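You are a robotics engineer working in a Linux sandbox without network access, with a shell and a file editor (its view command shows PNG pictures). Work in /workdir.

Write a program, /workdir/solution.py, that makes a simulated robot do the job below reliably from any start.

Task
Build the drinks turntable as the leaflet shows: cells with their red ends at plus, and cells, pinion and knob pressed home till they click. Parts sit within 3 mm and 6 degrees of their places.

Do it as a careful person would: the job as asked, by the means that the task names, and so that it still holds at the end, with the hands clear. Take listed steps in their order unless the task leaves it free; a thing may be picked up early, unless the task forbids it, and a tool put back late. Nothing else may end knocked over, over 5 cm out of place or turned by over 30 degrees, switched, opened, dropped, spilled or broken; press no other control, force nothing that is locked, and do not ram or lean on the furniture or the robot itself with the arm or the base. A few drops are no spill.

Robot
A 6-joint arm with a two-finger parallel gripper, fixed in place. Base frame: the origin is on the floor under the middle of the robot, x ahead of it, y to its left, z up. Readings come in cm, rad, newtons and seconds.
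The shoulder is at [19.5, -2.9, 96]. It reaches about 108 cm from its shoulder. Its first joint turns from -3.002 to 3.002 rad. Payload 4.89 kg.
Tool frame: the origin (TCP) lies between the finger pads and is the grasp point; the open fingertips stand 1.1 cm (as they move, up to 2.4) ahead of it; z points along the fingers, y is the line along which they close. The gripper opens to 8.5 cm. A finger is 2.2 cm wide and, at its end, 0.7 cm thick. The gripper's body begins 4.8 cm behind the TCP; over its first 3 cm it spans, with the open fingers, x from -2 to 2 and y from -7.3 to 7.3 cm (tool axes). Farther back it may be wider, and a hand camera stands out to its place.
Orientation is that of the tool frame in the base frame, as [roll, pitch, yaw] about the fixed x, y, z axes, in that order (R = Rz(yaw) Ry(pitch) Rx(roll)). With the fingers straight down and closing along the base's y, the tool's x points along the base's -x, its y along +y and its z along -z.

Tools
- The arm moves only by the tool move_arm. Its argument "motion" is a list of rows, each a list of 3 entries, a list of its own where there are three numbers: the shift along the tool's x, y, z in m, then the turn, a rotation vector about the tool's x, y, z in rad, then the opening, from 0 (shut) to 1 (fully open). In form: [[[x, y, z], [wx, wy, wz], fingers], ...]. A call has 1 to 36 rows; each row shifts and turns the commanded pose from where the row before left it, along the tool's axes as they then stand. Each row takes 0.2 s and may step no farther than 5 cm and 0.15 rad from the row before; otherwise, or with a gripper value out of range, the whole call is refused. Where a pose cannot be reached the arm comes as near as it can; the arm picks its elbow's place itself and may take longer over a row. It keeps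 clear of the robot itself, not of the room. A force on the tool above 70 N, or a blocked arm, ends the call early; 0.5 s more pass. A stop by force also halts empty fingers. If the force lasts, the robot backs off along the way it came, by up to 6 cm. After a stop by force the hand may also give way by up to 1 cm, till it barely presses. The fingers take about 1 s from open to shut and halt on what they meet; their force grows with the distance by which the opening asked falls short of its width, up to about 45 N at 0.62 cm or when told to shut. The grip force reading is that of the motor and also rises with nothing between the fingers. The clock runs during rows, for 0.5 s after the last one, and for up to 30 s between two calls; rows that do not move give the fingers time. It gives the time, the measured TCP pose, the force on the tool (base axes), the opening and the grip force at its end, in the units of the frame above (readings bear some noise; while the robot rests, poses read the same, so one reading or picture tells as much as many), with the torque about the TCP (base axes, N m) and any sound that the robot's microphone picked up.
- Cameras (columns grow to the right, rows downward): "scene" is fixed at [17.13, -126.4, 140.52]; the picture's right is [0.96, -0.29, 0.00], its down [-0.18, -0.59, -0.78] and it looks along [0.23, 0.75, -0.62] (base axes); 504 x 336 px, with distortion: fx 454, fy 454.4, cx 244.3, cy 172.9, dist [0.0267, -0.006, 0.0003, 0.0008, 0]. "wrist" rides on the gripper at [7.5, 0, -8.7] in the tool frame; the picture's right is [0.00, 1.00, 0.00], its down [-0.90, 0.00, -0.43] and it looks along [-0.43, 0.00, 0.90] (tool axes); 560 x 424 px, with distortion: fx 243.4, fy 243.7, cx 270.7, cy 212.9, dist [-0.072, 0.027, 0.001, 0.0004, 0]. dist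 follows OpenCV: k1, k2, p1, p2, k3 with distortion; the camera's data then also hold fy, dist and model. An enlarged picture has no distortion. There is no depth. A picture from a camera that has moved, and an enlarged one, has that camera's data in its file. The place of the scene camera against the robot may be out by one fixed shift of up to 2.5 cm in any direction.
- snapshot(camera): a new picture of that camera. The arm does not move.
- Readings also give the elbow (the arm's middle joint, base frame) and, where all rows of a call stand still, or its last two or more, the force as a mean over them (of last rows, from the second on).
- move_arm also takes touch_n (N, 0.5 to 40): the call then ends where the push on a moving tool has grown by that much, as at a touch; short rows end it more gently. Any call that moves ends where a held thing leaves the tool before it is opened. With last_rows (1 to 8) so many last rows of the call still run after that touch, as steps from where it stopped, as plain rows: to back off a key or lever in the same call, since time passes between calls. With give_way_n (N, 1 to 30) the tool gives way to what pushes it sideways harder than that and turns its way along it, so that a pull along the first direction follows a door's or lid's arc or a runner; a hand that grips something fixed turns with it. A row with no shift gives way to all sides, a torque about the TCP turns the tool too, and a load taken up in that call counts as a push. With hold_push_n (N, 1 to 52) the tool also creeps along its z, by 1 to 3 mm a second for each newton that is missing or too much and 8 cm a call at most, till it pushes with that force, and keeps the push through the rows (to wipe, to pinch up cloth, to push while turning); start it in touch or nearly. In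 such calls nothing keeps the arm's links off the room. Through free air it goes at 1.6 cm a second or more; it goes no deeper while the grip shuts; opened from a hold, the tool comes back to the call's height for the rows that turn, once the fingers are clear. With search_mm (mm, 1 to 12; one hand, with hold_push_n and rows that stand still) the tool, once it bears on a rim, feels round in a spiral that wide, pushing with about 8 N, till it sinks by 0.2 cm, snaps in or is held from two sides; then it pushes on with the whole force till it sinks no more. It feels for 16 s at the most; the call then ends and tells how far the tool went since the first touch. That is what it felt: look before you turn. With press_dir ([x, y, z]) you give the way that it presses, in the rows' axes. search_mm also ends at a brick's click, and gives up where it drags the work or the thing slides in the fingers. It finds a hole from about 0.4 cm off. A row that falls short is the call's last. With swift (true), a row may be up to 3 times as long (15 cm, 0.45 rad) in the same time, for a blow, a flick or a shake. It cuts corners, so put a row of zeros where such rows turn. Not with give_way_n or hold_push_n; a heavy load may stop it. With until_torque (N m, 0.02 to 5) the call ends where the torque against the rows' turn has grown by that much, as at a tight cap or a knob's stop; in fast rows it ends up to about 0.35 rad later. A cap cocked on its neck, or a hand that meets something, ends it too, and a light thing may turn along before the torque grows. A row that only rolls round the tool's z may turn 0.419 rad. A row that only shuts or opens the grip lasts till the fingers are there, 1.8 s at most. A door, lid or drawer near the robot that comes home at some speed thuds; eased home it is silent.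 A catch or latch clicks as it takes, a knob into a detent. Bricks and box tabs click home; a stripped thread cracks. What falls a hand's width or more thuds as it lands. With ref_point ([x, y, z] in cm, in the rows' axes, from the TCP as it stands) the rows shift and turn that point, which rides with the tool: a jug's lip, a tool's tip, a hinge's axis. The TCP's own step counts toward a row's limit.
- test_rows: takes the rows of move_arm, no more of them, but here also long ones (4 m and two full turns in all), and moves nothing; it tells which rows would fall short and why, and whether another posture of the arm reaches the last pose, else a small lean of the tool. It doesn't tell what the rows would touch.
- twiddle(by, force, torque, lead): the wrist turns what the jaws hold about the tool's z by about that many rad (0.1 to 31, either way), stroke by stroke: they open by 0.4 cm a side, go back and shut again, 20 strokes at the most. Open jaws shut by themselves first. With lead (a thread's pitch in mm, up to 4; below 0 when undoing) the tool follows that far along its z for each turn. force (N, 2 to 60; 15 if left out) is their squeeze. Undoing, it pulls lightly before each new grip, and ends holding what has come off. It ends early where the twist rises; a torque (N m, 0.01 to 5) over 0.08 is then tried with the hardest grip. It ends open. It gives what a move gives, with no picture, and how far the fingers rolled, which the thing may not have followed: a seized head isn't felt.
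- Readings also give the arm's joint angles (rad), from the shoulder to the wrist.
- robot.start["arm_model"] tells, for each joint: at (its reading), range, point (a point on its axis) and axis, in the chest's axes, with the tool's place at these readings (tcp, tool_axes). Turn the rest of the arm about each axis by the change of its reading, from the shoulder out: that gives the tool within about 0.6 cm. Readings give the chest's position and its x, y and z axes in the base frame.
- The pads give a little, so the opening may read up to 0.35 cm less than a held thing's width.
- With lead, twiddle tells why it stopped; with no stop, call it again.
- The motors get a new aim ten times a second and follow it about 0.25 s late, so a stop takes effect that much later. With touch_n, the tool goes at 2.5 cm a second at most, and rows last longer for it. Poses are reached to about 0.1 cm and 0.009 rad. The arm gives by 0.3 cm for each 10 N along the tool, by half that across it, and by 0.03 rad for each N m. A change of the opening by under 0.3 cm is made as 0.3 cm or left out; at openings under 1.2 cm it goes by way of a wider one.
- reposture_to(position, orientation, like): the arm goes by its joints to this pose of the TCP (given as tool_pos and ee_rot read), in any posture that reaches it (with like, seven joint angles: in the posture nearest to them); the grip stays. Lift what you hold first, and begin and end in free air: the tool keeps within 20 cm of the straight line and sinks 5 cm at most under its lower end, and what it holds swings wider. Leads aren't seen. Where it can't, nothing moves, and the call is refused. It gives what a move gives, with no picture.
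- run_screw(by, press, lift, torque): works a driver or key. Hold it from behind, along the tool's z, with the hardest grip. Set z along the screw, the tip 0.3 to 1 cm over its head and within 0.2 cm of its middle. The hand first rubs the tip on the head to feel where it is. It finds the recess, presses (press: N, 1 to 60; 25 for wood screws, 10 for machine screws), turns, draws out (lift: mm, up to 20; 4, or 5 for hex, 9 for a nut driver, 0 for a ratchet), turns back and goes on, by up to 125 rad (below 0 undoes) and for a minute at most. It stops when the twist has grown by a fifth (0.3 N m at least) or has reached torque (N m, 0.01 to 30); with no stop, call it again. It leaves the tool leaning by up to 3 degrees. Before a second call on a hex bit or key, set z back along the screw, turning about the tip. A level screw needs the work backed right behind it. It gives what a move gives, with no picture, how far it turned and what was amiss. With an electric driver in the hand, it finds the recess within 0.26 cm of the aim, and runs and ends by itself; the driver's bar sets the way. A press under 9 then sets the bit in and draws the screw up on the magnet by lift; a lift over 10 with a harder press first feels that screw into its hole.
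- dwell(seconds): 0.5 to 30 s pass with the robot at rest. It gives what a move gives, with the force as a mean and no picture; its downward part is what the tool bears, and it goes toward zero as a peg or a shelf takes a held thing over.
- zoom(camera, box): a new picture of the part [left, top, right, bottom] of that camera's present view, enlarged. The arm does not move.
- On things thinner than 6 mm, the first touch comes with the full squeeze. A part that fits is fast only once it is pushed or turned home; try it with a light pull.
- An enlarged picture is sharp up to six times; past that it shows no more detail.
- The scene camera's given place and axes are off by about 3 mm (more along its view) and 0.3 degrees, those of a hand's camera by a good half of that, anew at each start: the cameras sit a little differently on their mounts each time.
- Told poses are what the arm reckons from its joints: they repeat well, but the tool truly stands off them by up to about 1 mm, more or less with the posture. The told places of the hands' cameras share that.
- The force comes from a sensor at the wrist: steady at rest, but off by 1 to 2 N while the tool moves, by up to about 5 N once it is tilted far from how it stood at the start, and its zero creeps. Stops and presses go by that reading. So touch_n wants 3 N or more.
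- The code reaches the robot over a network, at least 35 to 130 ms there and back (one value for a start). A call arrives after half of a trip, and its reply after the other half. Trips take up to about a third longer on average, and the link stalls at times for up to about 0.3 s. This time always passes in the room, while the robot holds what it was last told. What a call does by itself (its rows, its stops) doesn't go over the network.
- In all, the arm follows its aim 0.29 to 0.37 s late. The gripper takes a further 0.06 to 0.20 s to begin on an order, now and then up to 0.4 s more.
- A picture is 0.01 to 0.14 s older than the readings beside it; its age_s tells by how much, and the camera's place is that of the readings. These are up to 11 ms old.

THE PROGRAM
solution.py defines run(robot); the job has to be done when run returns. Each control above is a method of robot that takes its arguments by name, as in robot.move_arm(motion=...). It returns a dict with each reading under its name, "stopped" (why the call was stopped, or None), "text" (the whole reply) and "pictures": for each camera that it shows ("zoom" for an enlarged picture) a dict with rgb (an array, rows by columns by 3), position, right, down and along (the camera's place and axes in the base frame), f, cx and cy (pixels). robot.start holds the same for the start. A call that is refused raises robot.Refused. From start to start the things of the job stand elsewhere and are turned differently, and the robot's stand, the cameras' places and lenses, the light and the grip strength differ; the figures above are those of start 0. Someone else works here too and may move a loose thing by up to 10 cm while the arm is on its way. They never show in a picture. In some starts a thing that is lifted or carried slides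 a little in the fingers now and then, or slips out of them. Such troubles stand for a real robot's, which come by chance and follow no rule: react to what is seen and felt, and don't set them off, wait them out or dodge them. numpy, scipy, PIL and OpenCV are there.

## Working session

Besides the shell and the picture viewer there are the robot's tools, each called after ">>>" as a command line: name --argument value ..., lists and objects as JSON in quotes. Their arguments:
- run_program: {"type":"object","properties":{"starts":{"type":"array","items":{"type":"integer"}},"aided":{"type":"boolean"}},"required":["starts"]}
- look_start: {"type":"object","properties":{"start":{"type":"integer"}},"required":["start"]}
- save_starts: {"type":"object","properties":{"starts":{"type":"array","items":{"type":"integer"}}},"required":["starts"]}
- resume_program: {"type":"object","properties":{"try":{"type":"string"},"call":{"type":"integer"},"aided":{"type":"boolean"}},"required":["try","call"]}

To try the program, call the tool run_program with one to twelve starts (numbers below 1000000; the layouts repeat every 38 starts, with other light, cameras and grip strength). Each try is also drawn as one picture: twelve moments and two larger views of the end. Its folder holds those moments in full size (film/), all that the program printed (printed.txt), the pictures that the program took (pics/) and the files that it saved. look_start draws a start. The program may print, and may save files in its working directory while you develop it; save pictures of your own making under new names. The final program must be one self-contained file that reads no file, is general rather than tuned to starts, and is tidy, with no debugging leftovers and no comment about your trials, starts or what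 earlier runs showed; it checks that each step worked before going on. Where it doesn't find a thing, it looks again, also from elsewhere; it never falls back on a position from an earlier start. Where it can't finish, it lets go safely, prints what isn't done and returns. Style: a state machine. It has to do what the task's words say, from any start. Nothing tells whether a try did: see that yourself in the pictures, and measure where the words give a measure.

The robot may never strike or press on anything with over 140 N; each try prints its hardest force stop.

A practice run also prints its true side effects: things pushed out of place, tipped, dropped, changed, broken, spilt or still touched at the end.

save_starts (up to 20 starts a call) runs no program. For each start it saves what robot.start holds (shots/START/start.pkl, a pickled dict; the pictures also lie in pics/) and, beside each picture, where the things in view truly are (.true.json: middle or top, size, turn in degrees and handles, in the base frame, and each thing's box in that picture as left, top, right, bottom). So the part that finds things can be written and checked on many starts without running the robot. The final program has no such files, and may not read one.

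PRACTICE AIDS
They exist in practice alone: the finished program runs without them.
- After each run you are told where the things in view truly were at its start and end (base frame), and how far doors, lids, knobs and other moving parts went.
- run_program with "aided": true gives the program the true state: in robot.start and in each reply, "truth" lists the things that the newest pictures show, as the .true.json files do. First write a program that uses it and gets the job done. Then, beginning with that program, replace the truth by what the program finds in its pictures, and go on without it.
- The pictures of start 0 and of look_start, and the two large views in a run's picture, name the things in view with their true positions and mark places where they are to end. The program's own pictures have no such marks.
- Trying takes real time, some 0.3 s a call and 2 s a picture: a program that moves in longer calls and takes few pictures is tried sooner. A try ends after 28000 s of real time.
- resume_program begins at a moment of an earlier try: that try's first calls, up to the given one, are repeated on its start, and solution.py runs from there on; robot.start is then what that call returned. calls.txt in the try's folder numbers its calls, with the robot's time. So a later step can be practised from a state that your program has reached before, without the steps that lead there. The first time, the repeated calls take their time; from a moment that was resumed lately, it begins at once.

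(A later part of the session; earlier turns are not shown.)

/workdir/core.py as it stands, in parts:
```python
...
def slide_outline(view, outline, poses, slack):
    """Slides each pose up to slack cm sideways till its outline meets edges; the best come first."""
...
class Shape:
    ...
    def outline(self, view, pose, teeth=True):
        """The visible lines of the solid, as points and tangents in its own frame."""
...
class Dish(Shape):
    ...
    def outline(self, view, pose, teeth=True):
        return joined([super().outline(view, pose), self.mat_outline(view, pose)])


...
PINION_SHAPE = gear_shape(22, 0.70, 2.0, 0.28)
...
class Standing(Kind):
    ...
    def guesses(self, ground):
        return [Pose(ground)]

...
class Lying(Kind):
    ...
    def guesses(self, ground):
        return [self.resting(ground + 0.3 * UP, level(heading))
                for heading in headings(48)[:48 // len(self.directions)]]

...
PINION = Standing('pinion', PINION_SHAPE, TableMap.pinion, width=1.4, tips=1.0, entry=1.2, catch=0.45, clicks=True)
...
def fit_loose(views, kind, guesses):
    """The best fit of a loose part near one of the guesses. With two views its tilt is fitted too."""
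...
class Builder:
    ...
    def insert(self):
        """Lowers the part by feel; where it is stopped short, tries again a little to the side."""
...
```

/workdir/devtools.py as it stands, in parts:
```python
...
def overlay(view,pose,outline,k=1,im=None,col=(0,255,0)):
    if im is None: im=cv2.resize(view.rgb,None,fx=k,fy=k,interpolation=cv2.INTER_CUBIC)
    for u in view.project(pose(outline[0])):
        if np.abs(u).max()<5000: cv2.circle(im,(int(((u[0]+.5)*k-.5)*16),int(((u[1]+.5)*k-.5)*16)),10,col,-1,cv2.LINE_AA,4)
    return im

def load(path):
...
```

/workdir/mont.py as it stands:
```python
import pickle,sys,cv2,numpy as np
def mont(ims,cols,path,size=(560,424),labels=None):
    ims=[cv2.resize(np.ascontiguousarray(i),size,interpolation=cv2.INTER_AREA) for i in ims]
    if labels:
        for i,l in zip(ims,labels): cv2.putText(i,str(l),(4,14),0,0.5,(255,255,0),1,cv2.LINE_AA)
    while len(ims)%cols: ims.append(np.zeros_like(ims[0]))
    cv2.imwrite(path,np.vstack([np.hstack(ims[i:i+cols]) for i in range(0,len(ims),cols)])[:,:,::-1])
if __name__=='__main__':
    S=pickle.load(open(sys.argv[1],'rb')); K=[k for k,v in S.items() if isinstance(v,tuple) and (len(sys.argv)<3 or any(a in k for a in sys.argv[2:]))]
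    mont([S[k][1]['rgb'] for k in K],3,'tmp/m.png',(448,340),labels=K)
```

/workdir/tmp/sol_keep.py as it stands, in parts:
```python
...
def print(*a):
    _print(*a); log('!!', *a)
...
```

```bash
cd /workdir && cat src/k_pilot.py src/l_lookout.py
```

```text
# ---------------------------------------------------------------- choosing where the hand goes

CARRY_HEIGHT = 6.0


def least(options):
    """Of (cost, choice) pairs the cheapest; (inf, None) where none will do."""
    return min((option for option in options if option[0] < np.inf), key=lambda option: option[0],
               default=(np.inf, None))


class Pilot:
    """Chooses grasps and places, and takes the hand there clear of what is on the table."""

    def __init__(self, arm, eyes, bench):
        self.arm, self.eyes, self.bench = arm, eyes, bench
        self.kinematics = arm.kinematics

    def hand(self):
        """The hand as it is now, or as wide as it is about to be."""
        if self.bench.held is None:
            return Hand(max(self.arm.opening, self.arm.width))
        return Hand(self.arm.opening, (self.bench.target.kind.shape, self.bench.held))

    def travel(self, goal):
        """Goes up, across and down to the goal, as high as it takes to keep clear."""
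        start, hand, things = self.arm.aim, self.hand(), self.bench.things()
        hang = max(hand.hang(start.R), hand.hang(goal.R))
        for z in max(start.p[2], goal.p[2], self.bench.table + CARRY_HEIGHT + hang) + np.arange(0, 30, 1.5):
            way = self.kinematics.line(start.at_height(z), goal.at_height(z), 3)
            if all(hand.clearance(things, pose) > 0.8 for pose in way):
                break
        pace = self.bench.target.kind.pace if hand.load else 4.0
        self.arm.move(start.at_height(z), goal.at_height(z), goal, step=pace)

    def look_from(self, target, distance, swivel=0.0, slant=0.0, aside=FREE_SIGHT):
        """Brings the camera to see the target, from the asked side or the nearest one with room."""
        if self.bench.held is None:
            self.arm.width = FULL_OPENING
        hand, things = self.hand(), self.bench.things()
        for farther, round_by in itertools.product((0, 5, 10, 20), (0, 0.7, -0.7, 1.4, -1.4)):
            pose = self.eyes.viewpoint(target, distance + farther, swivel + round_by, slant, aside)
            if self.kinematics.can_reach(pose) and hand.clearance(things, pose) > 1.5:
                return self.travel(pose)
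        raise Setback('there is no room to look from')

    def strain(self, things, hand, tool, height):
        """How awkward a tool pose is that the hand comes down to from a height; inf if it won't do."""
        if not (self.kinematics.can_reach(tool) and self.kinematics.can_reach(tool.shifted(height * UP), 0.6)):
            return np.inf
        lean = angle_between(tool.axis, -UP)
        room = min(hand.clearance(things, tool.shifted(z * UP)) for z in ((0, 1.2, 2.4) if lean > 0.25 else (0,)))
        roll = self.kinematics.solve(tool)[2]
        return np.inf if room < 0 else 2 * max(0.0, 1 - room / 0.6) ** 2 + 6 * lean + 0.03 * roll ** 2

    def turning(self, start, goal):
        return abs(self.kinematics.split(goal)[1] - self.kinematics.split(start)[1])

    def best_place(self, kind, held, seat, start):
        """The least awkward tool pose (strain, pose) that seats a part held so, coming from start."""
        hand, things = Hand(kind.width + 0.8), self.bench.things()
        return least((self.strain(things, hand, place, kind.entry + 1)
                      + 0.2 / kind.pace * self.turning(start, place), place) for place in kind.places(held, seat))

    def easiest(self, grasps, sequel):
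        """The grasp on the target with the least strain, counting what its sequel costs; or None."""
        kind, things = self.bench.target.kind, self.bench.things()
        ground = self.bench.target.pose(kind.shape.points)[:, 2].min()
        hands, options = functools.cache(Hand), []
        for grasp, room in itertools.product(grasps, kind.rooms):
            grasp = Grasp(grasp.tool, grasp.width, room)
            hand = hands(grasp.opening)
            if grasp.tool.p[2] - hand.hang(grasp.tool.R) > ground:
                options.append((self.strain(things, hand, grasp.tool, 0) + 0.3 * (room < 1), grasp))
        best = (np.inf, None)
        for strain, grasp in sorted(options, key=lambda option: option[0]):
            if strain >= best[0] - 0.1:
                break
            held = kind.held_by(grasp.tool, self.bench.target.pose)
            best = least([best, (strain + sequel(grasp, held), grasp)])
        log('grasp', round(best[0], 2), best[1] and (best[1].tool.p.round(1), best[1].tool.axis.round(2), best[1].opening))
        return best[1]

    def grasp_for_seat(self, seat):
        """The grasp with which the target is both taken and seated most easily, or None."""
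        kind = self.bench.target.kind
        return self.easiest(kind.grasps(self.bench.target.pose),
                            lambda grasp, held: self.best_place(kind, held, seat, grasp.tool)[0])

    def grasp_for_table(self):
        """A grasp with which the target can at least be laid down better than it lies, or None."""
        kind, part = self.bench.target.kind, self.bench.target.pose

        def misfit(grasp, held):
            axes = kind.laying_axes(held, Hand(grasp.opening), 0)
            return np.inf if axes is None else 12 * max(0.0, kind.misfit(axes @ held.axis) - 0.25)

        return self.easiest(itertools.chain(kind.grasps(part), kind.rough_grasps(part)), misfit)

    def best_rest(self):
        """A tool pose that lays the held part on a free place near the base, or None."""
        bench, kind, held = self.bench, self.bench.target.kind, self.bench.held
        hand, things = Hand(self.arm.opening + 1.3), bench.things()
        load = self.hand()
        attitudes = [kind.laying_axes(held, hand, heading) for heading in headings(12)]

        def appeal(place):
            point, room = place
            return min(room - kind.shape.size, 5) - 0.06 * flat_distance(point, self.arm.aim.p)

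        for point, _ in sorted(bench.free, key=appeal, reverse=True)[:12]:
            tools = []
            for axes in (axes for axes in attitudes if axes is not None):
                middle, points = axes @ held(kind.shape.middle), held(kind.shape.points) @ axes.T
                tools.append(Pose(point - [middle[0], middle[1], points[:, 2].min()], axes))
            _, tool = least((self.strain(things, hand, tool, 3) + 0.1 * self.turning(self.arm.aim, tool), tool)
                            for tool in tools if load.clearance(things, tool) > 0.5)
            if tool:
                return tool
        return None

    def best_press(self, top):
        """The tool pose that sets the shut fingertips on a point, or None."""
        hand, things = Hand(0), self.bench.things()
        tools = [pinch(top, hand_down(heading, pitch), 0).tool
                 for heading, pitch in itertools.product(headings(24), LEANS)]
        return least((self.strain(things, hand, tool, 3) + 0.1 * self.turning(self.arm.aim, tool), tool)
                     for tool in tools)[1]
# ---------------------------------------------------------------- finding and measuring by sight

GOOD_FIT = 0.55
SURE_FIT = 0.7
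SURVEY_RADIUS = 46.0


def fit_loose(views, kind, guesses):
    """The best fit of a loose part near one of the guesses. With two views its tilt is fitted too."""
    shape, fits = kind.shape, []
    slid = (pose for pose in slide_outline(views[0], shape.plain_outline, guesses, 1.0)
            if kind.right_way_round(views[0], pose))
    for pose in itertools.islice(slid, 3 * len(views)):
        fit = fit_shape(views[:1], shape, pose, STANDING, 0.25)
        if len(views) > 1:
            fit = fit_shape(views, shape, fit.pose, freedoms(np.eye(3), across(fit.pose.axis)), 0.5)
        fits.append(fit)
    return best_fit(fit for fit in fits if fit.count and kind.right_way_round(views[0], fit.pose))


class Lookout:
    """Takes the hand's camera to the base and the parts and keeps the bench up to date."""

    def __init__(self, robot, pilot):
        self.robot, self.pilot = robot, pilot
        self.arm, self.eyes, self.bench = pilot.arm, pilot.eyes, pilot.bench
        self.target_view = None

    # ------------------------------------------------------------ the base

    def sight_marks(self, swivel=0.0, slant=0.0):
        """Looks at the deck and renews the base's pose. Gives the view, or None without the marks."""
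        base = self.bench.base
        self.pilot.look_from(base.p, 23, swivel, slant)
        view = self.eyes.enlarged(base.p, 7.8)
        fit = fit_marks(view, base)
        log('marks', round(fit.support, 2), fit.count, (fit.pose.p - base.p).round(2))
        if fit.support < 0.6 or fit.count < 50:
            return None
        self.bench.base = fit.pose
        return view

    def sight_tab(self):
        """Renews the base's pose from its tab. Tells whether it was seen."""
        tab = self.bench.base(KNOB_SEAT)
        self.pilot.look_from(tab, 24, aside=0.05)
        fit = fit_tab(self.eyes.enlarged(tab, 4.5), self.bench.base)
        if fit.support > 0.6:
            self.bench.base = fit.pose
        return fit.support > 0.6

    def sight_base(self):
        """Renews the base's pose from what of it should show. Tells whether it was seen."""
        return self.sight_marks() is not None if self.bench.wanted(PLATTER) else self.sight_tab()

    def base_guesses(self):
        """Places to look for the base: where it was, where the scene camera sees it, then all round."""
        if self.bench.base is not None:
            yield self.bench.base.p
        origin = self.arm.kinematics.origin * [1, 1, 0] + (self.bench.table + DECK_HEIGHT) * UP
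        centres = grid(origin, 110, 1.0).reshape(-1, 3)
        centres = centres[np.abs(np.linalg.norm(centres - origin, axis=1) - 70) < 35]
        scene = View(self.robot.snapshot(camera='scene')['pictures']['scene'])
        yield from (pose.p for pose in base_candidates(scene, centres, 1.0)[:3])
        middle = heading_of(np.array(self.robot.start['tool_pos']) - origin)
        for offset in (0, 0.3, 0.6, 0.9, 1.2, 0.45, -0.3, -0.6, -0.9, -1.2):
            yield origin + 75 * level(middle + offset)

    def find_base(self):
        """Looks in one place after another till the base is seen. Tells whether it was."""
        bench = self.bench
        for guess in self.base_guesses():
            self.pilot.look_from(guess, 40)
            view = self.eyes.whole()
            for rough in base_candidates(view, grid(guess, 16, 0.4).reshape(-1, 3), 0.4)[:2]:
                fit = fit_outline([view], base_silhouette, rough, SLIDING, [6, 4, 2, 2])
                if fit.support > 0.4:
                    known, bench.base = bench.base, fit.pose
                    if self.sight_base():
                        return True
                    bench.base = known
        return False

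    def calibrate(self):
        """Learns the camera's true seat from views of the deck. Tells whether they agree."""
        sightings = []
        for swivel, slant in ((0, 0), (0, 0.5), (2.1, 0), (-2.1, 0), (0, -0.25)):
            view = self.sight_marks(swivel, slant)
            if view is None:
                return False
            sightings.append((view, self.bench.base))
        self.bench.base, miss = self.eyes.calibrate(sightings)
        log('calibrated', self.bench.base.p.round(2), np.degrees(self.bench.base.heading).round(1), self.eyes.seat.p.round(2), round(miss, 2))
        return miss < 1.0

    def confirm_base(self, step):
        """With a part over its seat, sharpens the base's pose. Tells whether it is where it was."""
        base = self.bench.base
        if step.kind is KNOB:
            view = self.eyes.enlarged(base(step.seat.p) + UP, 2.0)
            fit = refit_knob_shaft(view, base)
        else:
            view = self.eyes.enlarged(base(step.seat.p), 8.0)
            fit = refit_marks(view, base)
        log('confirm', (fit.pose.p - base.p).round(3), round(fit.support, 2), fit.count)
        keep('confirm', step.kind.name, view, fit.pose)
        if fit.support > SURE_FIT:
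            self.bench.base = fit.pose
        return fit.support > SURE_FIT

    # ------------------------------------------------------------ the loose parts

    def survey(self, attempt):
        """Maps the table round the base; each attempt looks from elsewhere and farther out."""
        bench = self.bench
        centre = bench.base.p - DECK_HEIGHT * UP
        inward = self.arm.kinematics.towards_robot(centre) + 0.6 * attempt
        ahead, aside = level(inward), level(inward + np.pi / 2)
        views, raised = [], []
        for along in (-15, 2, 19):
            trio = []
            for shift in (0 * ahead, 5 * aside, 5 * ahead):
                self.pilot.look_from(centre + along * ahead + shift, 45, aside=0.25)
                trio.append(self.eyes.whole())
            raised.append(raised_points(trio[0], trio[1:], bench.table))
            views += trio[:2]
        raised = np.vstack(raised)
        raised = raised[~bench.on_base(raised, 1.0)]
        bench.slopes = find_slopes(raised, bench.table)
        tall = [raised[raised[:, 2] > bench.table + 5]] + [slope.points() for slope in bench.slopes]
        bench.fixtures = with_margin(np.vstack(tall), 0.8)
        bench.note_free_places(bench.note_parts(views, centre, SURVEY_RADIUS + 4 * min(attempt, 4)))
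        bench.tried = []
        log('survey', len(bench.slopes), len(bench.free), [(s.kind.name, round(s.score, 2)) for s in bench.loose if s.score > 0.45])
        keep('survey', '', views, raised, bench.base)

    def identify(self, spot, swivel):
        """Looks closely at a spot. Makes the part there the target and tells whether there is one."""
        bench, kind, shape = self.bench, spot.kind, spot.kind.shape
        aimed, distance = spot.middle, max(21, 3.1 * shape.radius)
        self.pilot.look_from(aimed, distance, swivel, aside=0.1)
        bench.note_parts([self.eyes.whole()], aimed, shape.size + 15)
        near = [other for other in bench.spots_of(kind) if flat_distance(other.middle, aimed) < 2]
        if not near:
            return False
        spot, ground = near[0], bench.ground(near[0].middle)
        views = [self.eyes.enlarged(spot.middle, shape.size + 1.3)]
        fit = fit_loose(views, kind, kind.guesses(ground))
        log('identify', kind.name, spot.middle.round(1), round(spot.score, 2), fit.pose and fit.pose.p.round(2), round(fit.support, 2), fit.count)
        if fit.support < SURE_FIT:
            self.pilot.look_from(spot.middle, distance, swivel, slant=0.45, aside=0.1)
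            views.append(self.eyes.enlarged(spot.middle, shape.size + 1.3))
            fit = fit_loose(views, kind, kind.odd_guesses(ground))
            log('!! odd', kind.name, fit.pose and (fit.pose.p.round(2), fit.pose.axis.round(2)), round(fit.support, 2), fit.count)
        keep('identify', kind.name, views, fit.pose, ground)
        if fit.support < GOOD_FIT or bench.is_fitted(kind, fit.pose(shape.middle)):
            return False
        sight = fit.pose.p - views[0].camera.p
        sunk = max(0.0, bench.table - fit.pose(shape.points)[:, 2].min())
        spot.pose, spot.score = fit.pose.shifted(sunk * sight / sight[2]), 1.0
        bench.target, self.target_view = spot, views[0]
        return True

    def measure_from_above(self):
        """With the open fingers over the target, sharpens its pose. Tells whether it is still there."""
        spot = self.bench.target
        shape, rough = spot.kind.shape, spot.pose
        view = self.eyes.whole() if spot.kind is PLATTER else self.eyes.enlarged(spot.middle, shape.size + 0.8)
        turns = across(rough.axis) if angle_between(rough.axis, UP) > 0.001 else []
        guess = rough.towards(fit_shape([view], shape, rough, freedoms(np.eye(3)[:2], turns), 0.35).pose, 0.5)
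        fit = fit_shape([self.target_view, view], shape, guess, freedoms(np.eye(3), turns), 0.3)
        last = fit_shape([view], shape, fit.pose, SHIFTING, 0.1)
        log('hover', last.pose.p.round(2), round(last.support, 2), fit.pose.p.round(2), fit.pose.axis.round(3), round(fit.support, 2))
        keep('hover', spot.kind.name, [self.target_view, view], fit.pose)
        if fit.support < GOOD_FIT or last.support < 0.45:
            return False
        spot.pose = fit.pose
        return True

    def measure_in_hand(self):
        """Renews the part's pose in the fingers, in which it may have slid."""
        kind, held = self.bench.target.kind, self.bench.held
        middle = (self.arm.pose @ held)(kind.shape.middle)
        view = self.eyes.whole() if kind is PLATTER else self.eyes.enlarged(middle, kind.shape.size + 0.6)
        expected, (_, y, z) = view.tool @ held, view.tool.R.T
        fit = Fit(expected, 0.0, 0)
        for pitch, slide in itertools.product((0, 0.15, -0.15, 0.3, -0.3), (0, 0.3, 0.6, -0.3)):
            guess = expected.turned(pitch * y, kind.pads(view.tool)).shifted(slide * z)
            fit = best_fit([fit, kind.fit_in_hand(view, guess)])
            if fit.support > SURE_FIT:
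                break
        log('in hand', (view.tool.inverse() @ fit.pose).p.round(3), (view.tool.inverse() @ fit.pose).axis.round(3), 'was', held.p.round(3), round(fit.support, 2), fit.count)
        keep('hand', kind.name, view, fit.pose, expected)
        if fit.support < 0.45:
            raise Setback('it does not show in the fingers as it should')
        self.bench.held = view.tool.inverse() @ fit.pose

    # ------------------------------------------------------------ the fitted parts

    def seat_view(self, step, base):
        """A picture of a step's seat, with its poses in the base's frame."""
        shape = step.kind.shape
        return self.eyes.enlarged(base(step.seat(shape.middle)), shape.size + 0.6).seen_from(base)

    def seat_views(self, steps):
        """For each of the steps, pictures of its seat; None where the deck is not where it was."""
        bench, kind = self.bench, steps[0].kind
        if kind in (PLATTER, KNOB):
            self.sight_tab()
            middle = bench.base(steps[0].seat(kind.shape.middle))
            self.pilot.look_from(middle, max(23, 3.2 * kind.shape.radius), aside=0.1)
            return [[self.seat_view(steps[0], bench.base)]]
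        if self.sight_marks() is None:
            return None
        from_above = [self.seat_view(step, bench.base) for step in steps]
        self.pilot.look_from(bench.base.p, 23, slant=0.35)
        fit = refit_marks(self.eyes.enlarged(bench.base.p, 7.8), bench.base)
        log('slanted', (fit.pose.p - bench.base.p).round(2), round(fit.support, 2))
        base = fit.pose if fit.support > 0.4 else bench.base
        return [[view, self.seat_view(step, base)] for step, view in zip(steps, from_above)]


def pose_at_seat(step, views):
    """The pose, in the base's frame, in which the views show a step's part at its seat, or None."""
    kind, free = step.kind, freedoms(np.eye(3), across(step.seat.axis))
    lifts = (0, 0.7 * kind.catch) if kind.clicks else (0,)
    fit = best_fit(fit_shape(views, kind.shape, step.seat.shifted(lift * UP), free, 0.25) for lift in lifts)
    log('seated', kind.name, fit.pose.p.round(2), 'miss %.2f tilt %.1f' % (np.linalg.norm(fit.pose(kind.shape.middle) - step.seat(kind.shape.middle)), np.degrees(angle_between(fit.pose.axis, step.seat.axis))), round(fit.support, 2), fit.count)
    keep('seated', kind.name, views, fit.pose, step.seat)
    return fit.pose if fit.support > SURE_FIT and kind.right_way_round(views[0], fit.pose) else None
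```

```bash
cd /workdir && cat src/m_builder.py dev_tail.py devtools.py summ.py
```

```text
# ---------------------------------------------------------------- the job

FEELING_FORCE = 6.0
FIRM_FORCE = 14.0
GRIPPED_FORCE = 25.0
PRESSING_FORCE = 55.0
MOST_SETBACKS = 14


class State(enum.Enum):
    FIND_BASE = enum.auto()
    CALIBRATE = enum.auto()
    SURVEY = enum.auto()
    FIND_PART = enum.auto()
    INSPECT = enum.auto()
    GRASP = enum.auto()
    CARRY = enum.auto()
    INSERT = enum.auto()
    PRESS = enum.auto()
    CHECK = enum.auto()
    SET_DOWN = enum.auto()
    RECOVER = enum.auto()
    GIVE_UP = enum.auto()
    FINISH = enum.auto()
    DONE = enum.auto()


class Builder:
    """The state machine. Each state is a method that returns the next state.

    A Setback, or a call that the robot refuses, leads to RECOVER from any state.
    """

    def __init__(self, robot):
        self.robot = robot
        self.arm = Arm(robot)
        self.bench = Bench()
        self.pilot = Pilot(self.arm, Eyes(robot, self.arm), self.bench)
        self.lookout = Lookout(robot, self.pilot)
        self.calibrated = False
        self.inspected = False
        self.surveys = 0
        self.grip = None
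        self.fit_to_seat = False

    def run(self):
        state = State.FIND_BASE
        while state is not State.DONE:
            log('state', state.name)
            try:
                state = getattr(self, state.name.lower())()
            except (Setback, self.robot.Refused) as trouble:
                state = self.retry(State.RECOVER, trouble)
        missing = [step.kind.name for step in self.bench.steps if step.seen is None]
        print('Not fitted: ' + ', '.join(missing) if missing else 'The turntable is built.')

    def retry(self, state, why):
        """Counts a setback and gives the state in which to try again, unless there have been too many."""
        print(f'{self.kind.name}: {why}')
        self.step.setbacks += 1
        if self.step.setbacks <= MOST_SETBACKS:
            return state
        return State.GIVE_UP if self.step.setbacks <= MOST_SETBACKS + 3 else State.DONE

    @property
    def step(self):
        """The first step of the leaflet that is not done."""
        return next((step for step in self.bench.steps if step.seen is None), self.bench.steps[-1])

    @property
    def kind(self):
        return self.step.kind

    @property
    def seat(self):
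        return self.bench.base @ self.step.seat

    # ------------------------------------------------------------ finding

    def find_base(self):
        if not self.lookout.find_base():
            return self.retry(State.FIND_BASE, 'the base is nowhere to be seen')
        return State.CHECK if self.calibrated else State.CALIBRATE

    def calibrate(self):
        self.calibrated = self.lookout.calibrate()
        return State.SURVEY if self.calibrated else self.retry(State.FIND_BASE, 'the views of the base disagree')

    def survey(self):
        self.surveys += 1
        self.lookout.survey(self.surveys - 1)
        return State.FIND_PART

    def find_part(self):
        bench, swivel = self.bench, (0, 1.2, -1.2)[self.step.setbacks // 2 % 3]
        for _ in range(6):
            spot = bench.next_spot(self.kind)
            if spot is None:
                break
            bench.tried.append(spot)
            if self.lookout.identify(spot, swivel):
                bench.tried.pop()
                deck_shows = not bench.on_base(bench.target.middle, PLATTER_SHAPE.radius - 1)
                return State.INSPECT if self.kind is PLATTER and deck_shows else State.GRASP
        return self.retry(State.SURVEY, 'it is not where it was looked for')

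    def inspect(self):
        """Looks at all the fitted parts once more before the platter covers them."""
        steps = self.bench.fitted
        pictures = self.lookout.seat_views(steps)
        if pictures is None:
            return self.retry(State.FIND_BASE, 'the base is not where it was')
        for step, views in zip(steps, pictures):
            pose = pose_at_seat(step, views)
            if pose is None or not step.fits(pose):
                step.seen, step.clicked = None, False
        self.inspected = self.kind is PLATTER
        return State.GRASP if self.inspected else self.retry(State.CHECK, 'it has left its seat')

    # ------------------------------------------------------------ fitting

    def grasp(self):
        arm, bench, kind = self.arm, self.bench, self.kind
        grasp = self.pilot.grasp_for_seat(self.seat) if kind is not PLATTER or self.inspected else None
        self.fit_to_seat, self.inspected = grasp is not None, False
        self.grip = grasp = grasp or self.pilot.grasp_for_table()
        if grasp is None:
            bench.tried.append(bench.target)
            return self.retry(State.FIND_PART, 'there is no room or reach to take it')
        arm.width = grasp.opening
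        self.pilot.travel(grasp.tool.shifted(3 * UP))
        rough = bench.target.pose
        if not self.lookout.measure_from_above():
            return self.retry(State.FIND_PART, 'it no longer lies where it was seen')
        part = bench.target.pose
        self.take(grasp.tool.turned(swing(rough.axis, part.axis), rough.p).shifted(part.p - rough.p))
        return State.CARRY if self.fit_to_seat else self.retry(State.SET_DOWN, 'it has to be laid down anew')

    def take(self, tool):
        """Feels down to the tool pose, shuts the fingers on the target and lifts it a little."""
        arm, bench, kind = self.arm, self.bench, self.kind
        on_floor = kind is PLATTER
        arm.close_in(tool, 2.9, 2.0)
        touched = arm.feel_down(arm.pose.p[2] - tool.p[2] + 0.5 * on_floor)
        log('down', touched, (arm.pose.p - tool.p).round(2))
        if touched and arm.pose.p[2] > tool.p[2] + 0.3:
            raise Setback('the fingers met something on their way down')
        if touched and not on_floor:
            arm.nudge(0.12 * UP)
        arm.set_fingers(0)
        log('grip', arm.opening, arm.reading['grip_force'])
        if not self.grip.holds(arm.opening):
            raise Setback(f'the fingers shut to {arm.opening:.1f} cm')
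        bench.held = kind.held_by(arm.pose, bench.target.pose)
        if not bench.on_base(bench.target.middle, kind.shape.radius):
            bench.free.append((bench.ground(bench.target.middle), kind.shape.size))
        arm.rise(1.5, step=0.3)

    def carry(self):
        if self.kind is PLATTER:
            self.lookout.measure_in_hand()
        for looked_again in (False, True):
            _, place = self.pilot.best_place(self.kind, self.bench.held, self.seat, self.arm.aim)
            if place is None:
                return self.retry(State.SET_DOWN, 'there is no room or reach to seat it as it is held')
            self.pilot.travel(place.shifted((self.kind.entry + (3.5 if self.kind is KNOB else 1.0)) * UP))
            if self.kind is PLATTER or self.lookout.confirm_base(self.step) or looked_again:
                return State.INSERT
            if not self.lookout.sight_base():
                break
        return self.retry(State.SET_DOWN, 'the base is not where it was')

    def insert(self):
        """Lowers the part by feel; where it is stopped short, tries again a little to the side."""
        arm, bench, step, kind = self.arm, self.bench, self.step, self.kind
        self.lookout.measure_in_hand()
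        place = kind.aligned(arm.aim.R, bench.held, self.seat)
        if np.isinf(self.pilot.strain(bench.things(), Hand(kind.width + 0.5), place, 0)):
            return self.retry(State.SET_DOWN, 'it has slid too far in the fingers')
        mate = bench.steps[bench.steps.index(step) - 1]
        if kind.shape.teeth and mate.kind.shape.teeth:
            spin = meshing_turn(kind.shape, place @ bench.held, mate.kind.shape, bench.base @ mate.seen)
            place = place.turned(spin * UP, self.seat.p)
        arm.move(place.shifted((kind.entry + 0.9) * UP), step=1)
        clicks = arm.clicks

        def limit(gap):
            if gap > kind.catch or not kind.clicks:
                return FEELING_FORCE
            return FIRM_FORCE if arm.clicks > clicks else GRIPPED_FORCE

        for number, shift in enumerate([np.zeros(3)] + [0.13 * level(heading) for heading in headings(5)]):
            spin = 0.05 * number if kind.shape.teeth else 0
            arm.close_in(place.turned(spin * UP, self.seat.p).shifted(shift), kind.entry + 0.75, kind.entry + 0.15)
            log('entry', (arm.pose.p - place.p).round(2), place.axis.round(2))
            gap = arm.push_down(place.p[2], limit)
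            log('inserted' if gap < kind.catch else '!! blocked', round(gap, 2), arm.clicks > clicks)
            if gap < kind.catch:
                step.clicked = arm.clicks > clicks
                self.let_go(0.8)
                return State.PRESS if kind.clicks and not step.clicked else State.CHECK
        raise Setback(f'it stops {gap:.1f} cm above its seat')

    def let_go(self, room):
        self.arm.set_fingers(max(self.grip.width + room, 1.3))
        self.bench.note_let_go(self.arm.pose)
        self.arm.rise(3)

    def press(self):
        """Presses the part home with the shut fingertips."""
        arm, kind = self.arm, self.kind
        height = kind.shape.radius if isinstance(kind, Lying) else kind.shape.top
        tool = self.pilot.best_press(self.seat.p + height * UP)
        if tool is None:
            return self.retry(State.FIND_PART, 'there is no room or reach to press it')
        arm.width = 0
        self.pilot.travel(tool.shifted(2.5 * UP))
        arm.set_fingers(0)
        arm.close_in(tool, 2.0, kind.catch + 0.3)
        clicks = arm.clicks
        gap = arm.push_down(tool.p[2], lambda _: FIRM_FORCE if arm.clicks > clicks else PRESSING_FORCE)
        self.step.clicked = arm.clicks > clicks or abs(gap) < 0.2
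        log('pressed', round(gap, 2), arm.clicks > clicks)
        arm.rise(3)
        return State.CHECK

    def check(self):
        """Looks whether the part of this step sits in its seat."""
        bench, step = self.bench, self.step
        pictures = self.lookout.seat_views([step])
        if pictures is None:
            return self.retry(State.FIND_BASE, 'the base is not where it was')
        pose = pose_at_seat(step, pictures[0])
        if pose and step.fits(pose) and (step.clicked or not step.kind.clicks):
            bench.note_fitted(step, pose)
            return State.FINISH if len(bench.fitted) == len(bench.steps) else State.FIND_PART
        if pose and step.kind.clicks and step.fits(pose, step.kind.catch) and step.setbacks % 4 < 3:
            return self.retry(State.PRESS, 'it has not clicked home')
        step.clicked = False
        return self.retry(State.FIND_PART, 'it is not in its seat')

    # ------------------------------------------------------------ setbacks and the end

    def set_down(self):
        """Lays the held part on the table, to take it afresh."""
        arm, bench = self.arm, self.bench
        rest = self.pilot.best_rest() if self.step.setbacks <= MOST_SETBACKS + 1 else None
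        if rest:
            self.pilot.travel(rest.shifted(2.5 * UP))
        log('set down', rest and (rest.p.round(1), rest.axis.round(2)))
        arm.feel_down(arm.pose.p[2] - self.pilot.hand().hang(arm.pose.R) - bench.table + 0.5)
        self.let_go(1.3)
        if self.step.setbacks > MOST_SETBACKS:
            return State.FINISH
        return State.FIND_PART if self.lookout.sight_base() else State.FIND_BASE

    def free_hand(self):
        """Finds out whether the fingers still hold the part, opens them if not, and backs off."""
        arm, bench = self.arm, self.bench
        arm.set_fingers(arm.width)
        if bench.held is not None and not self.grip.holds(arm.opening):
            bench.note_let_go(arm.pose)
        if bench.held is None:
            arm.set_fingers(max(arm.opening + 0.8, 1.3))
        arm.rise(2 if bench.held else 3.5)

    def recover(self):
        self.free_hand()
        target = self.bench.target
        if self.bench.held is not None:
            again = self.fit_to_seat and self.kind is not PLATTER and self.step.setbacks % 3 > 0
            return State.CARRY if again else State.SET_DOWN
        if not self.calibrated:
            return State.FIND_BASE
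        return State.CHECK if target and self.bench.on_base(target.middle) else State.FIND_PART

    def give_up(self):
        self.free_hand()
        return State.FINISH if self.bench.held is None else State.SET_DOWN

    def finish(self):
        self.arm.move(self.arm.aim.at_height(max(self.arm.aim.p[2], self.bench.table + 25)))
        return State.DONE


def run(robot):
    Builder(robot).run()


# ---- development only
import pickle as _pickle, time as _time
_LOG = open('log.txt', 'w'); _KEEP = []; _B = []
def log(*a):
    import builtins
    builtins.print('%6.1f' % (_B[0].arm.reading['time_s'] if _B else 0), *a, file=_LOG, flush=True)
_print = print
def print(*a):
    _print(*a); log('!!', *a)
def _cv(x):
    if isinstance(x, View): return ('View', {k: _cv(v) for k, v in x.__dict__.items() if k not in ('tones', 'brightness', 'smooth')})
    if isinstance(x, Pose): return ('Pose', x.p, x.R)
    if isinstance(x, dict): return {k: _cv(v) for k, v in x.items()}
    if isinstance(x, (list, tuple)): return [_cv(v) for v in x]
    return x
def keep(*a): _KEEP.append(_cv(list(a)))
def run(robot):
    b = Builder(robot); _B.append(b)
    try: b.run()
    finally: _pickle.dump(_KEEP, open('save.pkl', 'wb'))
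from core import *
import pickle,json
def start(i): return pickle.load(open(f'/workdir/shots/{i}/start.pkl','rb'))
def truth(i):
    T={};seen=set()
    for c in ('scene','wrist'):
        for t in json.load(open(f'/workdir/shots/{i%38}/pics/000_{c}.true.json'))['things']:
            k=(t['name'],tuple(t['centre']))
            if k not in seen: seen.add(k); T.setdefault(t['name'],[]).append(t)
    return T
def truebase(i):
    b=truth(i)['turntable base'][0]; y=np.radians(b['yaw']); B=flat_pose(np.array(b['centre'])+2.6*level(y+np.pi/2),y); B.p[2]=76.8; return B
def overlay(view,pose,outline,k=1,im=None,col=(0,255,0)):
    if im is None: im=cv2.resize(view.rgb,None,fx=k,fy=k,interpolation=cv2.INTER_CUBIC)
    for u in view.project(pose(outline[0])):
        if np.abs(u).max()<5000: cv2.circle(im,(int(((u[0]+.5)*k-.5)*16),int(((u[1]+.5)*k-.5)*16)),10,col,-1,cv2.LINE_AA,4)
    return im

def load(path):
    def cv(x):
        if isinstance(x,tuple) and x[0]=='View':
            v=View.__new__(View); v.__dict__.update(cv(x[1])); return v
        if isinstance(x,tuple) and x[0]=='Pose': return Pose(x[1],x[2])
        if isinstance(x,dict): return {k:cv(v) for k,v in x.items()}
        if isinstance(x,list): return [cv(v) for v in x]
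        return x
    return cv(pickle.load(open(path,'rb')))
from mont import mont
from PIL import Image
def pic(path):
    j=json.load(open(path+'.json')); j['rgb']=np.array(Image.open(path+'.png').convert('RGB')); return View(j)
import sys,glob,re,numpy as np
num=lambda s:np.array([float(x) for x in re.findall(r'-?\d+\.?\d*(?:e[-+]\d+)?',s)])
for d in sorted(glob.glob(f'runs/{sys.argv[1]}_start*'),key=lambda d:int(d.split('start')[1])):
    try: L=open(d+'/log.txt').read().splitlines()
    except OSError: print('==',d,'no log'); continue
    out=[]; kind=''
    for l in L:
        w=l.split()
        if len(w)<2: continue
        if w[1]=='identify': kind=w[2]
        if '!!' in l and 'is built' not in l: out.append(l.strip())
        if w[1]=='in':
            br=re.findall(r'\[(.*?)\]',l); p,a,was=map(num,br[:3]); sup=float(w[-2])
            if np.linalg.norm(p-was)>(0.55 if kind=='platter' else 0.25) or sup<0.62 or sorted(abs(a))[1]>(0.11 if kind=='platter' else 0.12): out.append(f'{w[0]} {kind} hand d={(p-was).round(2)} ax={a} sup={sup}')
        if w[1]=='seated':
            m=re.search(r'miss (\S+) tilt (\S+) (\S+)',l)
            if float(m[1])>0.22 or float(m[2])>3.5 or float(m[3])<0.78: out.append(l.strip())
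        if w[1]=='confirm' and (float(w[-2])<0.76 or np.abs(num(re.findall(r'\[(.*?)\]',l)[0])).max()>0.17): out.append(kind+' '+l.strip())
        if w[1]=='hover':
            m=re.findall(r'\] (\d\.\d+)',l)
            if float(m[-1])<0.68 or float(m[0])<0.6: out.append(kind+' '+l.strip())
        if w[1]=='grasp' and float(w[2])>2.6: out.append(kind+' '+l.strip())
        if w[1]=='calibrated' and float(w[-1])>0.6: out.append(l.strip())
        if w[1] in('pressed','set'): out.append(l.strip())
        if w[1]=='marks' and float(w[2])<0.75: out.append(l.strip())
        if w[1]=='slanted' and float(w[-1])<0.4: out.append(l.strip())
    print('==',d.split('/')[1], L[-1].strip()[:70])
    for o in out[:int(sys.argv[2]) if len(sys.argv)>2 else 14]: print('   ',o[:150])
```

```bash
cd /workdir && ls runs/024_start16 && sed -n 1,400p runs/024_start16/log.txt | cut -c1-190 | sed -n 55,260p
```

```text
calls.txt
film
film.png
log.txt
pics
printed.txt
save.pkl
solution.py
 169.3    gap 0.06 [-0.7  2.7 10.9] 2
 170.5    gap 0.02 [-1.   3.9 14.1] 2
 171.7 inserted 0.02 True
 174.6 state CHECK
 177.4 marks 1.0 116 [-0.   -0.02  0.01]
 180.0 slanted [ 0.   -0.02  0.  ] 0.98
 180.0 seated cell [-0.   -4.7   1.07] miss 0.02 tilt 1.4 0.97 332
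 180.0 state FIND_PART
 183.2 identify pinion [ 22.6 -48.   75. ] 0.34 [ 23.15 -48.01  73.97] 0.95 222
 183.2 state GRASP
 183.2 grasp 0.0 (array([ 23.1, -48. ,  77.4]), array([ 0.,  0., -1.]), 2.7)
 187.3 hover [ 23.17 -48.02  73.94] 0.99 [ 23.17 -48.02  73.94] [0. 0. 1.] 1.0
 194.8 down False [ 0.    0.01 -0.05]
 196.4 grip 1.32 35.7
 198.6 state CARRY
 201.1 !! pinion: stopped in row 9: the held thing left the tool; the commanded pose is now the measured one
 201.1 state RECOVER
 205.6 state CHECK
 208.2 marks 1.0 116 [0.   0.   0.01]
 210.7 slanted [0.01 0.01 0.  ] 0.98
 210.7 seated pinion [6.07 0.25 0.47] miss 0.46 tilt 11.0 0.09 435
 210.7 !! pinion: it is not in its seat
 210.7 state FIND_PART
 217.5 identify pinion [ 35.7 -50.4  75. ] 0.77 [ 35.21 -50.04  72.73] 0.26 221
 220.3 !! odd pinion (array([ 35.24, -50.8 ,  75.17]), array([ 0.8 ,  0.53, -0.28])) 0.97 318
 220.3 state GRASP
 220.3 grasp inf None
 220.3 grasp 7.99 (array([ 35.7, -49.8,  77.3]), array([-0.09, -0.37, -0.93]), 3.676)
 229.8 hover [ 35.23 -50.81  75.29] 0.45 [ 35.23 -50.8   75.29] [ 0.808  0.518 -0.279] 0.79
 229.8 !! pinion: it no longer lies where it was seen
 229.8 state FIND_PART
 236.5 identify pinion [ 35.9 -50.4  75. ] 0.76 [ 35.21 -50.04  73.18] 0.24 219
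 239.3 !! odd pinion (array([ 35.24, -50.83,  75.17]), array([ 0.8 ,  0.53, -0.28])) 0.98 318
 239.3 state GRASP
 239.3 grasp inf None
 239.3 grasp 7.99 (array([ 35.7, -49.8,  77.3]), array([-0.09, -0.37, -0.93]), 3.676)
 248.7 hover [ 35.21 -50.81  75.29] 0.44 [ 35.21 -50.8   75.29] [ 0.801  0.534 -0.271] 0.78
 248.7 !! pinion: it no longer lies where it was seen
 248.7 state FIND_PART
 251.6 identify pinion [ 36.1 -50.2  75. ] 0.71 [ 36.52 -49.96  74.01] 0.3 220
 254.4 !! odd pinion (array([ 35.25, -50.82,  75.06]), array([ 0.8 ,  0.53, -0.29])) 0.99 369
 254.4 state GRASP
 254.4 grasp inf None
 254.4 grasp 8.06 (array([ 35.8, -49.8,  77.3]), array([-0.09, -0.37, -0.93]), 3.676)
 260.1 hover [ 35.26 -50.81  75.13] 0.97 [ 35.25 -50.81  75.13] [ 0.799  0.527 -0.288] 1.0
 267.9 down False [-0.    0.01  0.06]
 269.4 grip 2.05 35.9
 271.6 !! pinion: it has to be laid down anew
 271.6 state SET_DOWN
 275.2 !! pinion: stopped in row 14: the held thing left the tool; the commanded pose is now the measured one
 275.2 state RECOVER
 279.8 state FIND_PART
 287.4 identify pinion [ 39.8 -54.   75. ] 0.75 [ 39.55 -53.65  73.27] 0.28 221
 290.2 !! odd pinion (array([ 40.58, -54.46,  75.45]), array([-0.66,  0.52, -0.55])) 0.66 335
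 290.2 state GRASP
 290.2 grasp inf None
 290.2 grasp 10.04 (array([ 39.9, -53.2,  77.3]), array([ 0.19, -0.48, -0.86]), 3.676)
 296.1 hover [ 40.63 -54.56  75.17] 0.95 [ 40.63 -54.56  75.17] [-0.72   0.631 -0.289] 0.98
 305.1 down False [-0.05  0.04  0.04]
 306.9 grip 2.08 35.4
 309.0 !! pinion: it has to be laid down anew
 309.0 state SET_DOWN
 311.5 !! pinion: stopped in row 5: the held thing left the tool; the commanded pose is now the measured one
 311.5 state RECOVER
 315.8 state FIND_PART
 322.5 identify pinion [ 38.2 -47.8  75. ] 0.76 [ 37.71 -47.56  73.89] 0.3 221
 325.3 !! odd pinion (array([ 39.05, -48.26,  75.25]), array([-0.82,  0.46, -0.33])) 0.98 365
 325.3 state GRASP
 325.3 grasp inf None
 325.3 grasp 9.31 (array([ 38.5, -47.3,  77.3]), array([ 0.11, -0.36, -0.93]), 3.676)
 331.6 hover [ 39.07 -48.23  75.25] 0.94 [ 39.07 -48.23  75.25] [-0.821  0.466 -0.33 ] 0.97
 339.5 down True [-0.  -0.   0.3]
 339.5 !! pinion: the fingers met something on their way down
 339.5 state RECOVER
 343.8 state FIND_PART
 347.2 identify pinion [ 38.3 -47.7  75. ] 0.75 [ 37.78 -47.49  73.76] 0.29 221
 350.0 !! odd pinion (array([ 39.2 , -48.15,  75.14]), array([-0.86,  0.4 , -0.3 ])) 0.99 368
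 350.0 state GRASP
 350.0 grasp inf None
 350.0 grasp 9.85 (array([ 38. , -48.2,  77.3]), array([ 0.36,  0.12, -0.93]), 3.0760000000000005)
 355.5 hover [ 39.18 -48.15  75.31] 0.43 [ 39.18 -48.15  75.31] [-0.865  0.406 -0.293] 0.8
 355.5 !! pinion: it no longer lies where it was seen
 355.5 state FIND_PART
 361.5 identify pinion [ 38.6 -47.7  75. ] 0.81 [ 39.07 -47.41  72.39] 0.32 220
 364.3 !! odd pinion (array([ 39.11, -47.93,  75.75]), array([-0.75,  0.26, -0.61])) 0.6 296
 364.3 state GRASP
 364.3 grasp inf None
 364.3 grasp 13.22 (array([ 37.7, -48. ,  77.3]), array([ 0.5 ,  0.1 , -0.86]), 3.0760000000000005)
 373.4 hover [ 38.97 -48.13  75.83] 0.3 [ 39.   -48.11  75.83] [-0.681  0.357 -0.639] 0.57
 373.4 !! pinion: it no longer lies where it was seen
 373.4 state FIND_PART
 379.8 identify pinion [ 38.6 -47.8  75. ] 0.81 [ 39.08 -47.33  73.85] 0.29 220
 382.6 !! odd pinion (array([ 39.04, -48.03,  75.71]), array([-0.73,  0.33, -0.6 ])) 0.59 301
 382.6 state GRASP
 382.6 grasp inf None
 382.6 grasp 11.98 (array([ 38.1, -47. ,  77.3]), array([ 0.3 , -0.42, -0.86]), 3.676)
 391.5 hover [ 39.2  -48.13  75.17] 0.91 [ 39.2  -48.13  75.17] [-0.865  0.404 -0.299] 0.98
 400.6 down True [-0.03 -0.01  0.31]
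 400.6 !! pinion: the fingers met something on their way down
 400.6 state RECOVER
 404.9 state FIND_PART
 408.3 identify pinion [ 38.4 -47.7  75. ] 0.77 [ 38.01 -47.44  74.29] 0.31 221
 411.1 !! odd pinion (array([ 39.22, -48.13,  75.18]), array([-0.86,  0.4 , -0.31])) 0.92 366
 411.1 state GRASP
 411.1 grasp inf None
 411.1 grasp 9.48 (array([ 38.1, -48.2,  77.3]), array([ 0.36,  0.12, -0.93]), 3.0760000000000005)
 418.1 hover [ 39.22 -48.14  75.16] 0.98 [ 39.23 -48.14  75.16] [-0.865  0.409 -0.289] 0.99
 425.8 down False [-0.06 -0.03 -0.01]
 427.6 grip 2.05 36.1
 429.7 !! pinion: it has to be laid down anew
 429.7 state SET_DOWN
 439.8 set down (array([ 62.6, -44.6,  76.5]), array([-0.65, -0.38, -0.66]))
 453.6 marks 1.0 116 [-0.01 -0.    0.02]
 453.6 state FIND_PART
 457.3 identify pinion [ 62.4 -45.1  75. ] 0.83 [ 62.51 -45.22  73.87] 0.33 221
 462.4 !! odd pinion (array([ 62.35, -45.16,  75.39]), array([-0.12,  0.21, -0.97])) 0.69 258
 462.4 state GRASP
 462.4 grasp inf None
 462.4 grasp 18.22 (array([ 62.2, -44.8,  77.6]), array([ 0.07, -0.13, -0.99]), 3.676)
 469.4 hover [ 62.34 -45.18  75.87] 0.3 [ 62.34 -45.17  75.87] [-0.145  0.256 -0.956] 0.63
 469.4 !! pinion: it no longer lies where it was seen
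 469.4 state FIND_PART
 480.7 !! pinion: it is not where it was looked for
 480.7 state GIVE_UP
 485.0 state FINISH
 486.9 !! Not fitted: pinion, blue gear, large gear, roller, roller, roller, roller, platter, knob
```

```bash
cd /workdir && cat runs/024_start16/printed.txt | tail -30; cat > tmp/v16.py <<'E'
import sys; sys.path.insert(0,'/workdir')
from devtools import *
K=load('runs/024_start16/save.pkl')
ims=[]
for k in K:
    if k[0] in('identify','hover') and k[1]=='pinion':
        v=k[2][-1]; im=cv2.resize(v.rgb,(280,212)); ims.append(im)
print(len(ims))
while len(ims)%6: ims.append(0*ims[0])
Image.fromarray(np.vstack([np.hstack(ims[i:i+6]) for i in range(0,len(ims),6)])).save('tmp/a.png')
E
python3 tmp/v16.py
```

```text
pinion: stopped in row 9: the held thing left the tool; the commanded pose is now the measured one
pinion: it is not in its seat
pinion: it no longer lies where it was seen
pinion: it no longer lies where it was seen
pinion: it has to be laid down anew
pinion: stopped in row 14: the held thing left the tool; the commanded pose is now the measured one
pinion: it has to be laid down anew
pinion: stopped in row 5: the held thing left the tool; the commanded pose is now the measured one
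pinion: the fingers met something on their way down
pinion: it no longer lies where it was seen
pinion: it no longer lies where it was seen
pinion: the fingers met something on their way down
pinion: it has to be laid down anew
pinion: it no longer lies where it was seen
pinion: it is not where it was looked for
Not fitted: pinion, blue gear, large gear, roller, roller, roller, roller, platter, knob
22
```

View /workdir/tmp/a.png

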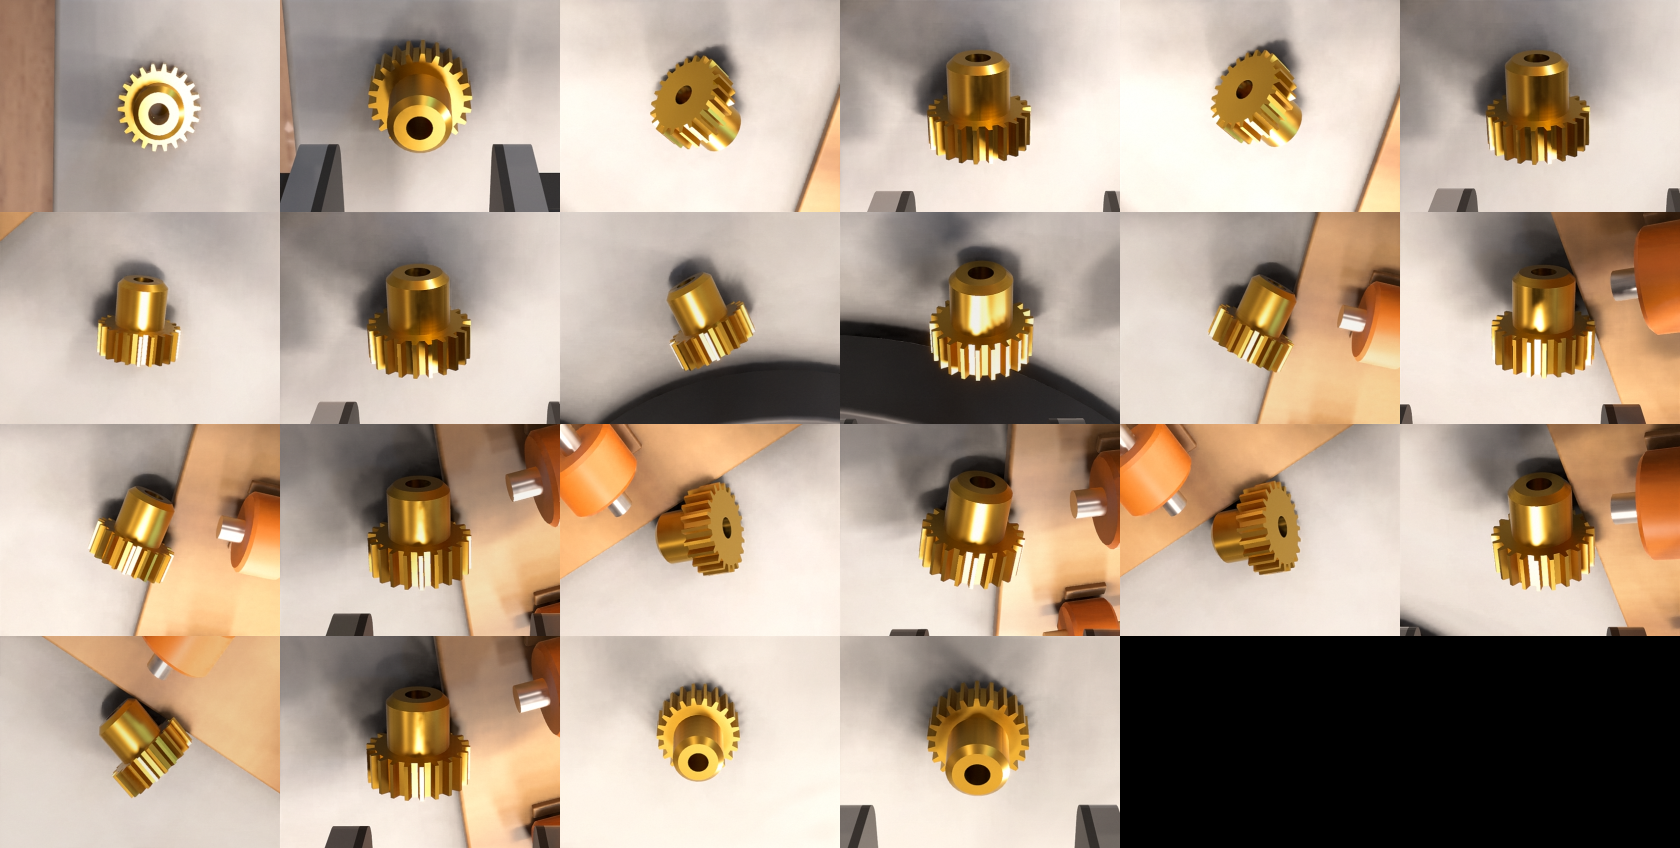

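```bash
cd /workdir && cat > tmp/v16b.py <<'E'
import sys; sys.path.insert(0,'/workdir')
import core; core.log=core.keep=lambda *a:None
from devtools import *
K=load('runs/024_start16/save.pkl')
k=[k for k in K if k[0]=='identify' and k[1]=='pinion'][-1]
views,pose,ground=k[2:]
print(ground,pose.p,pose.axis)
ims=[]
S=PINION_SHAPE
f=fit_loose(views[:1],PINION,PINION.guesses(ground)); print(f.support,f.pose.p)
sl=slide_outline(views[0],S.plain_outline,PINION.guesses(ground),1.0)[0]; print(sl.p)
for v in views:
    ims.append(overlay(v,f.pose,S.outline(v,f.pose)))
ims.append(overlay(views[0],sl,S.outline(views[0],sl)))
ims.append(views[0].rgb)
Image.fromarray(np.vstack([np.hstack(ims[:2]),np.hstack(ims[2:])])).save('tmp/a.png')
E
python3 tmp/v16b.py
```

```text
[ 62.37227895 -45.1092135   74.02415662] [ 62.34940898 -45.15875626  75.39252765] [-0.12042543  0.21430327 -0.96931513]
0.3257918552036199 [ 62.50537379 -45.22123057  73.87057761]
[ 62.51581388 -45.17111242  74.02415662]
```

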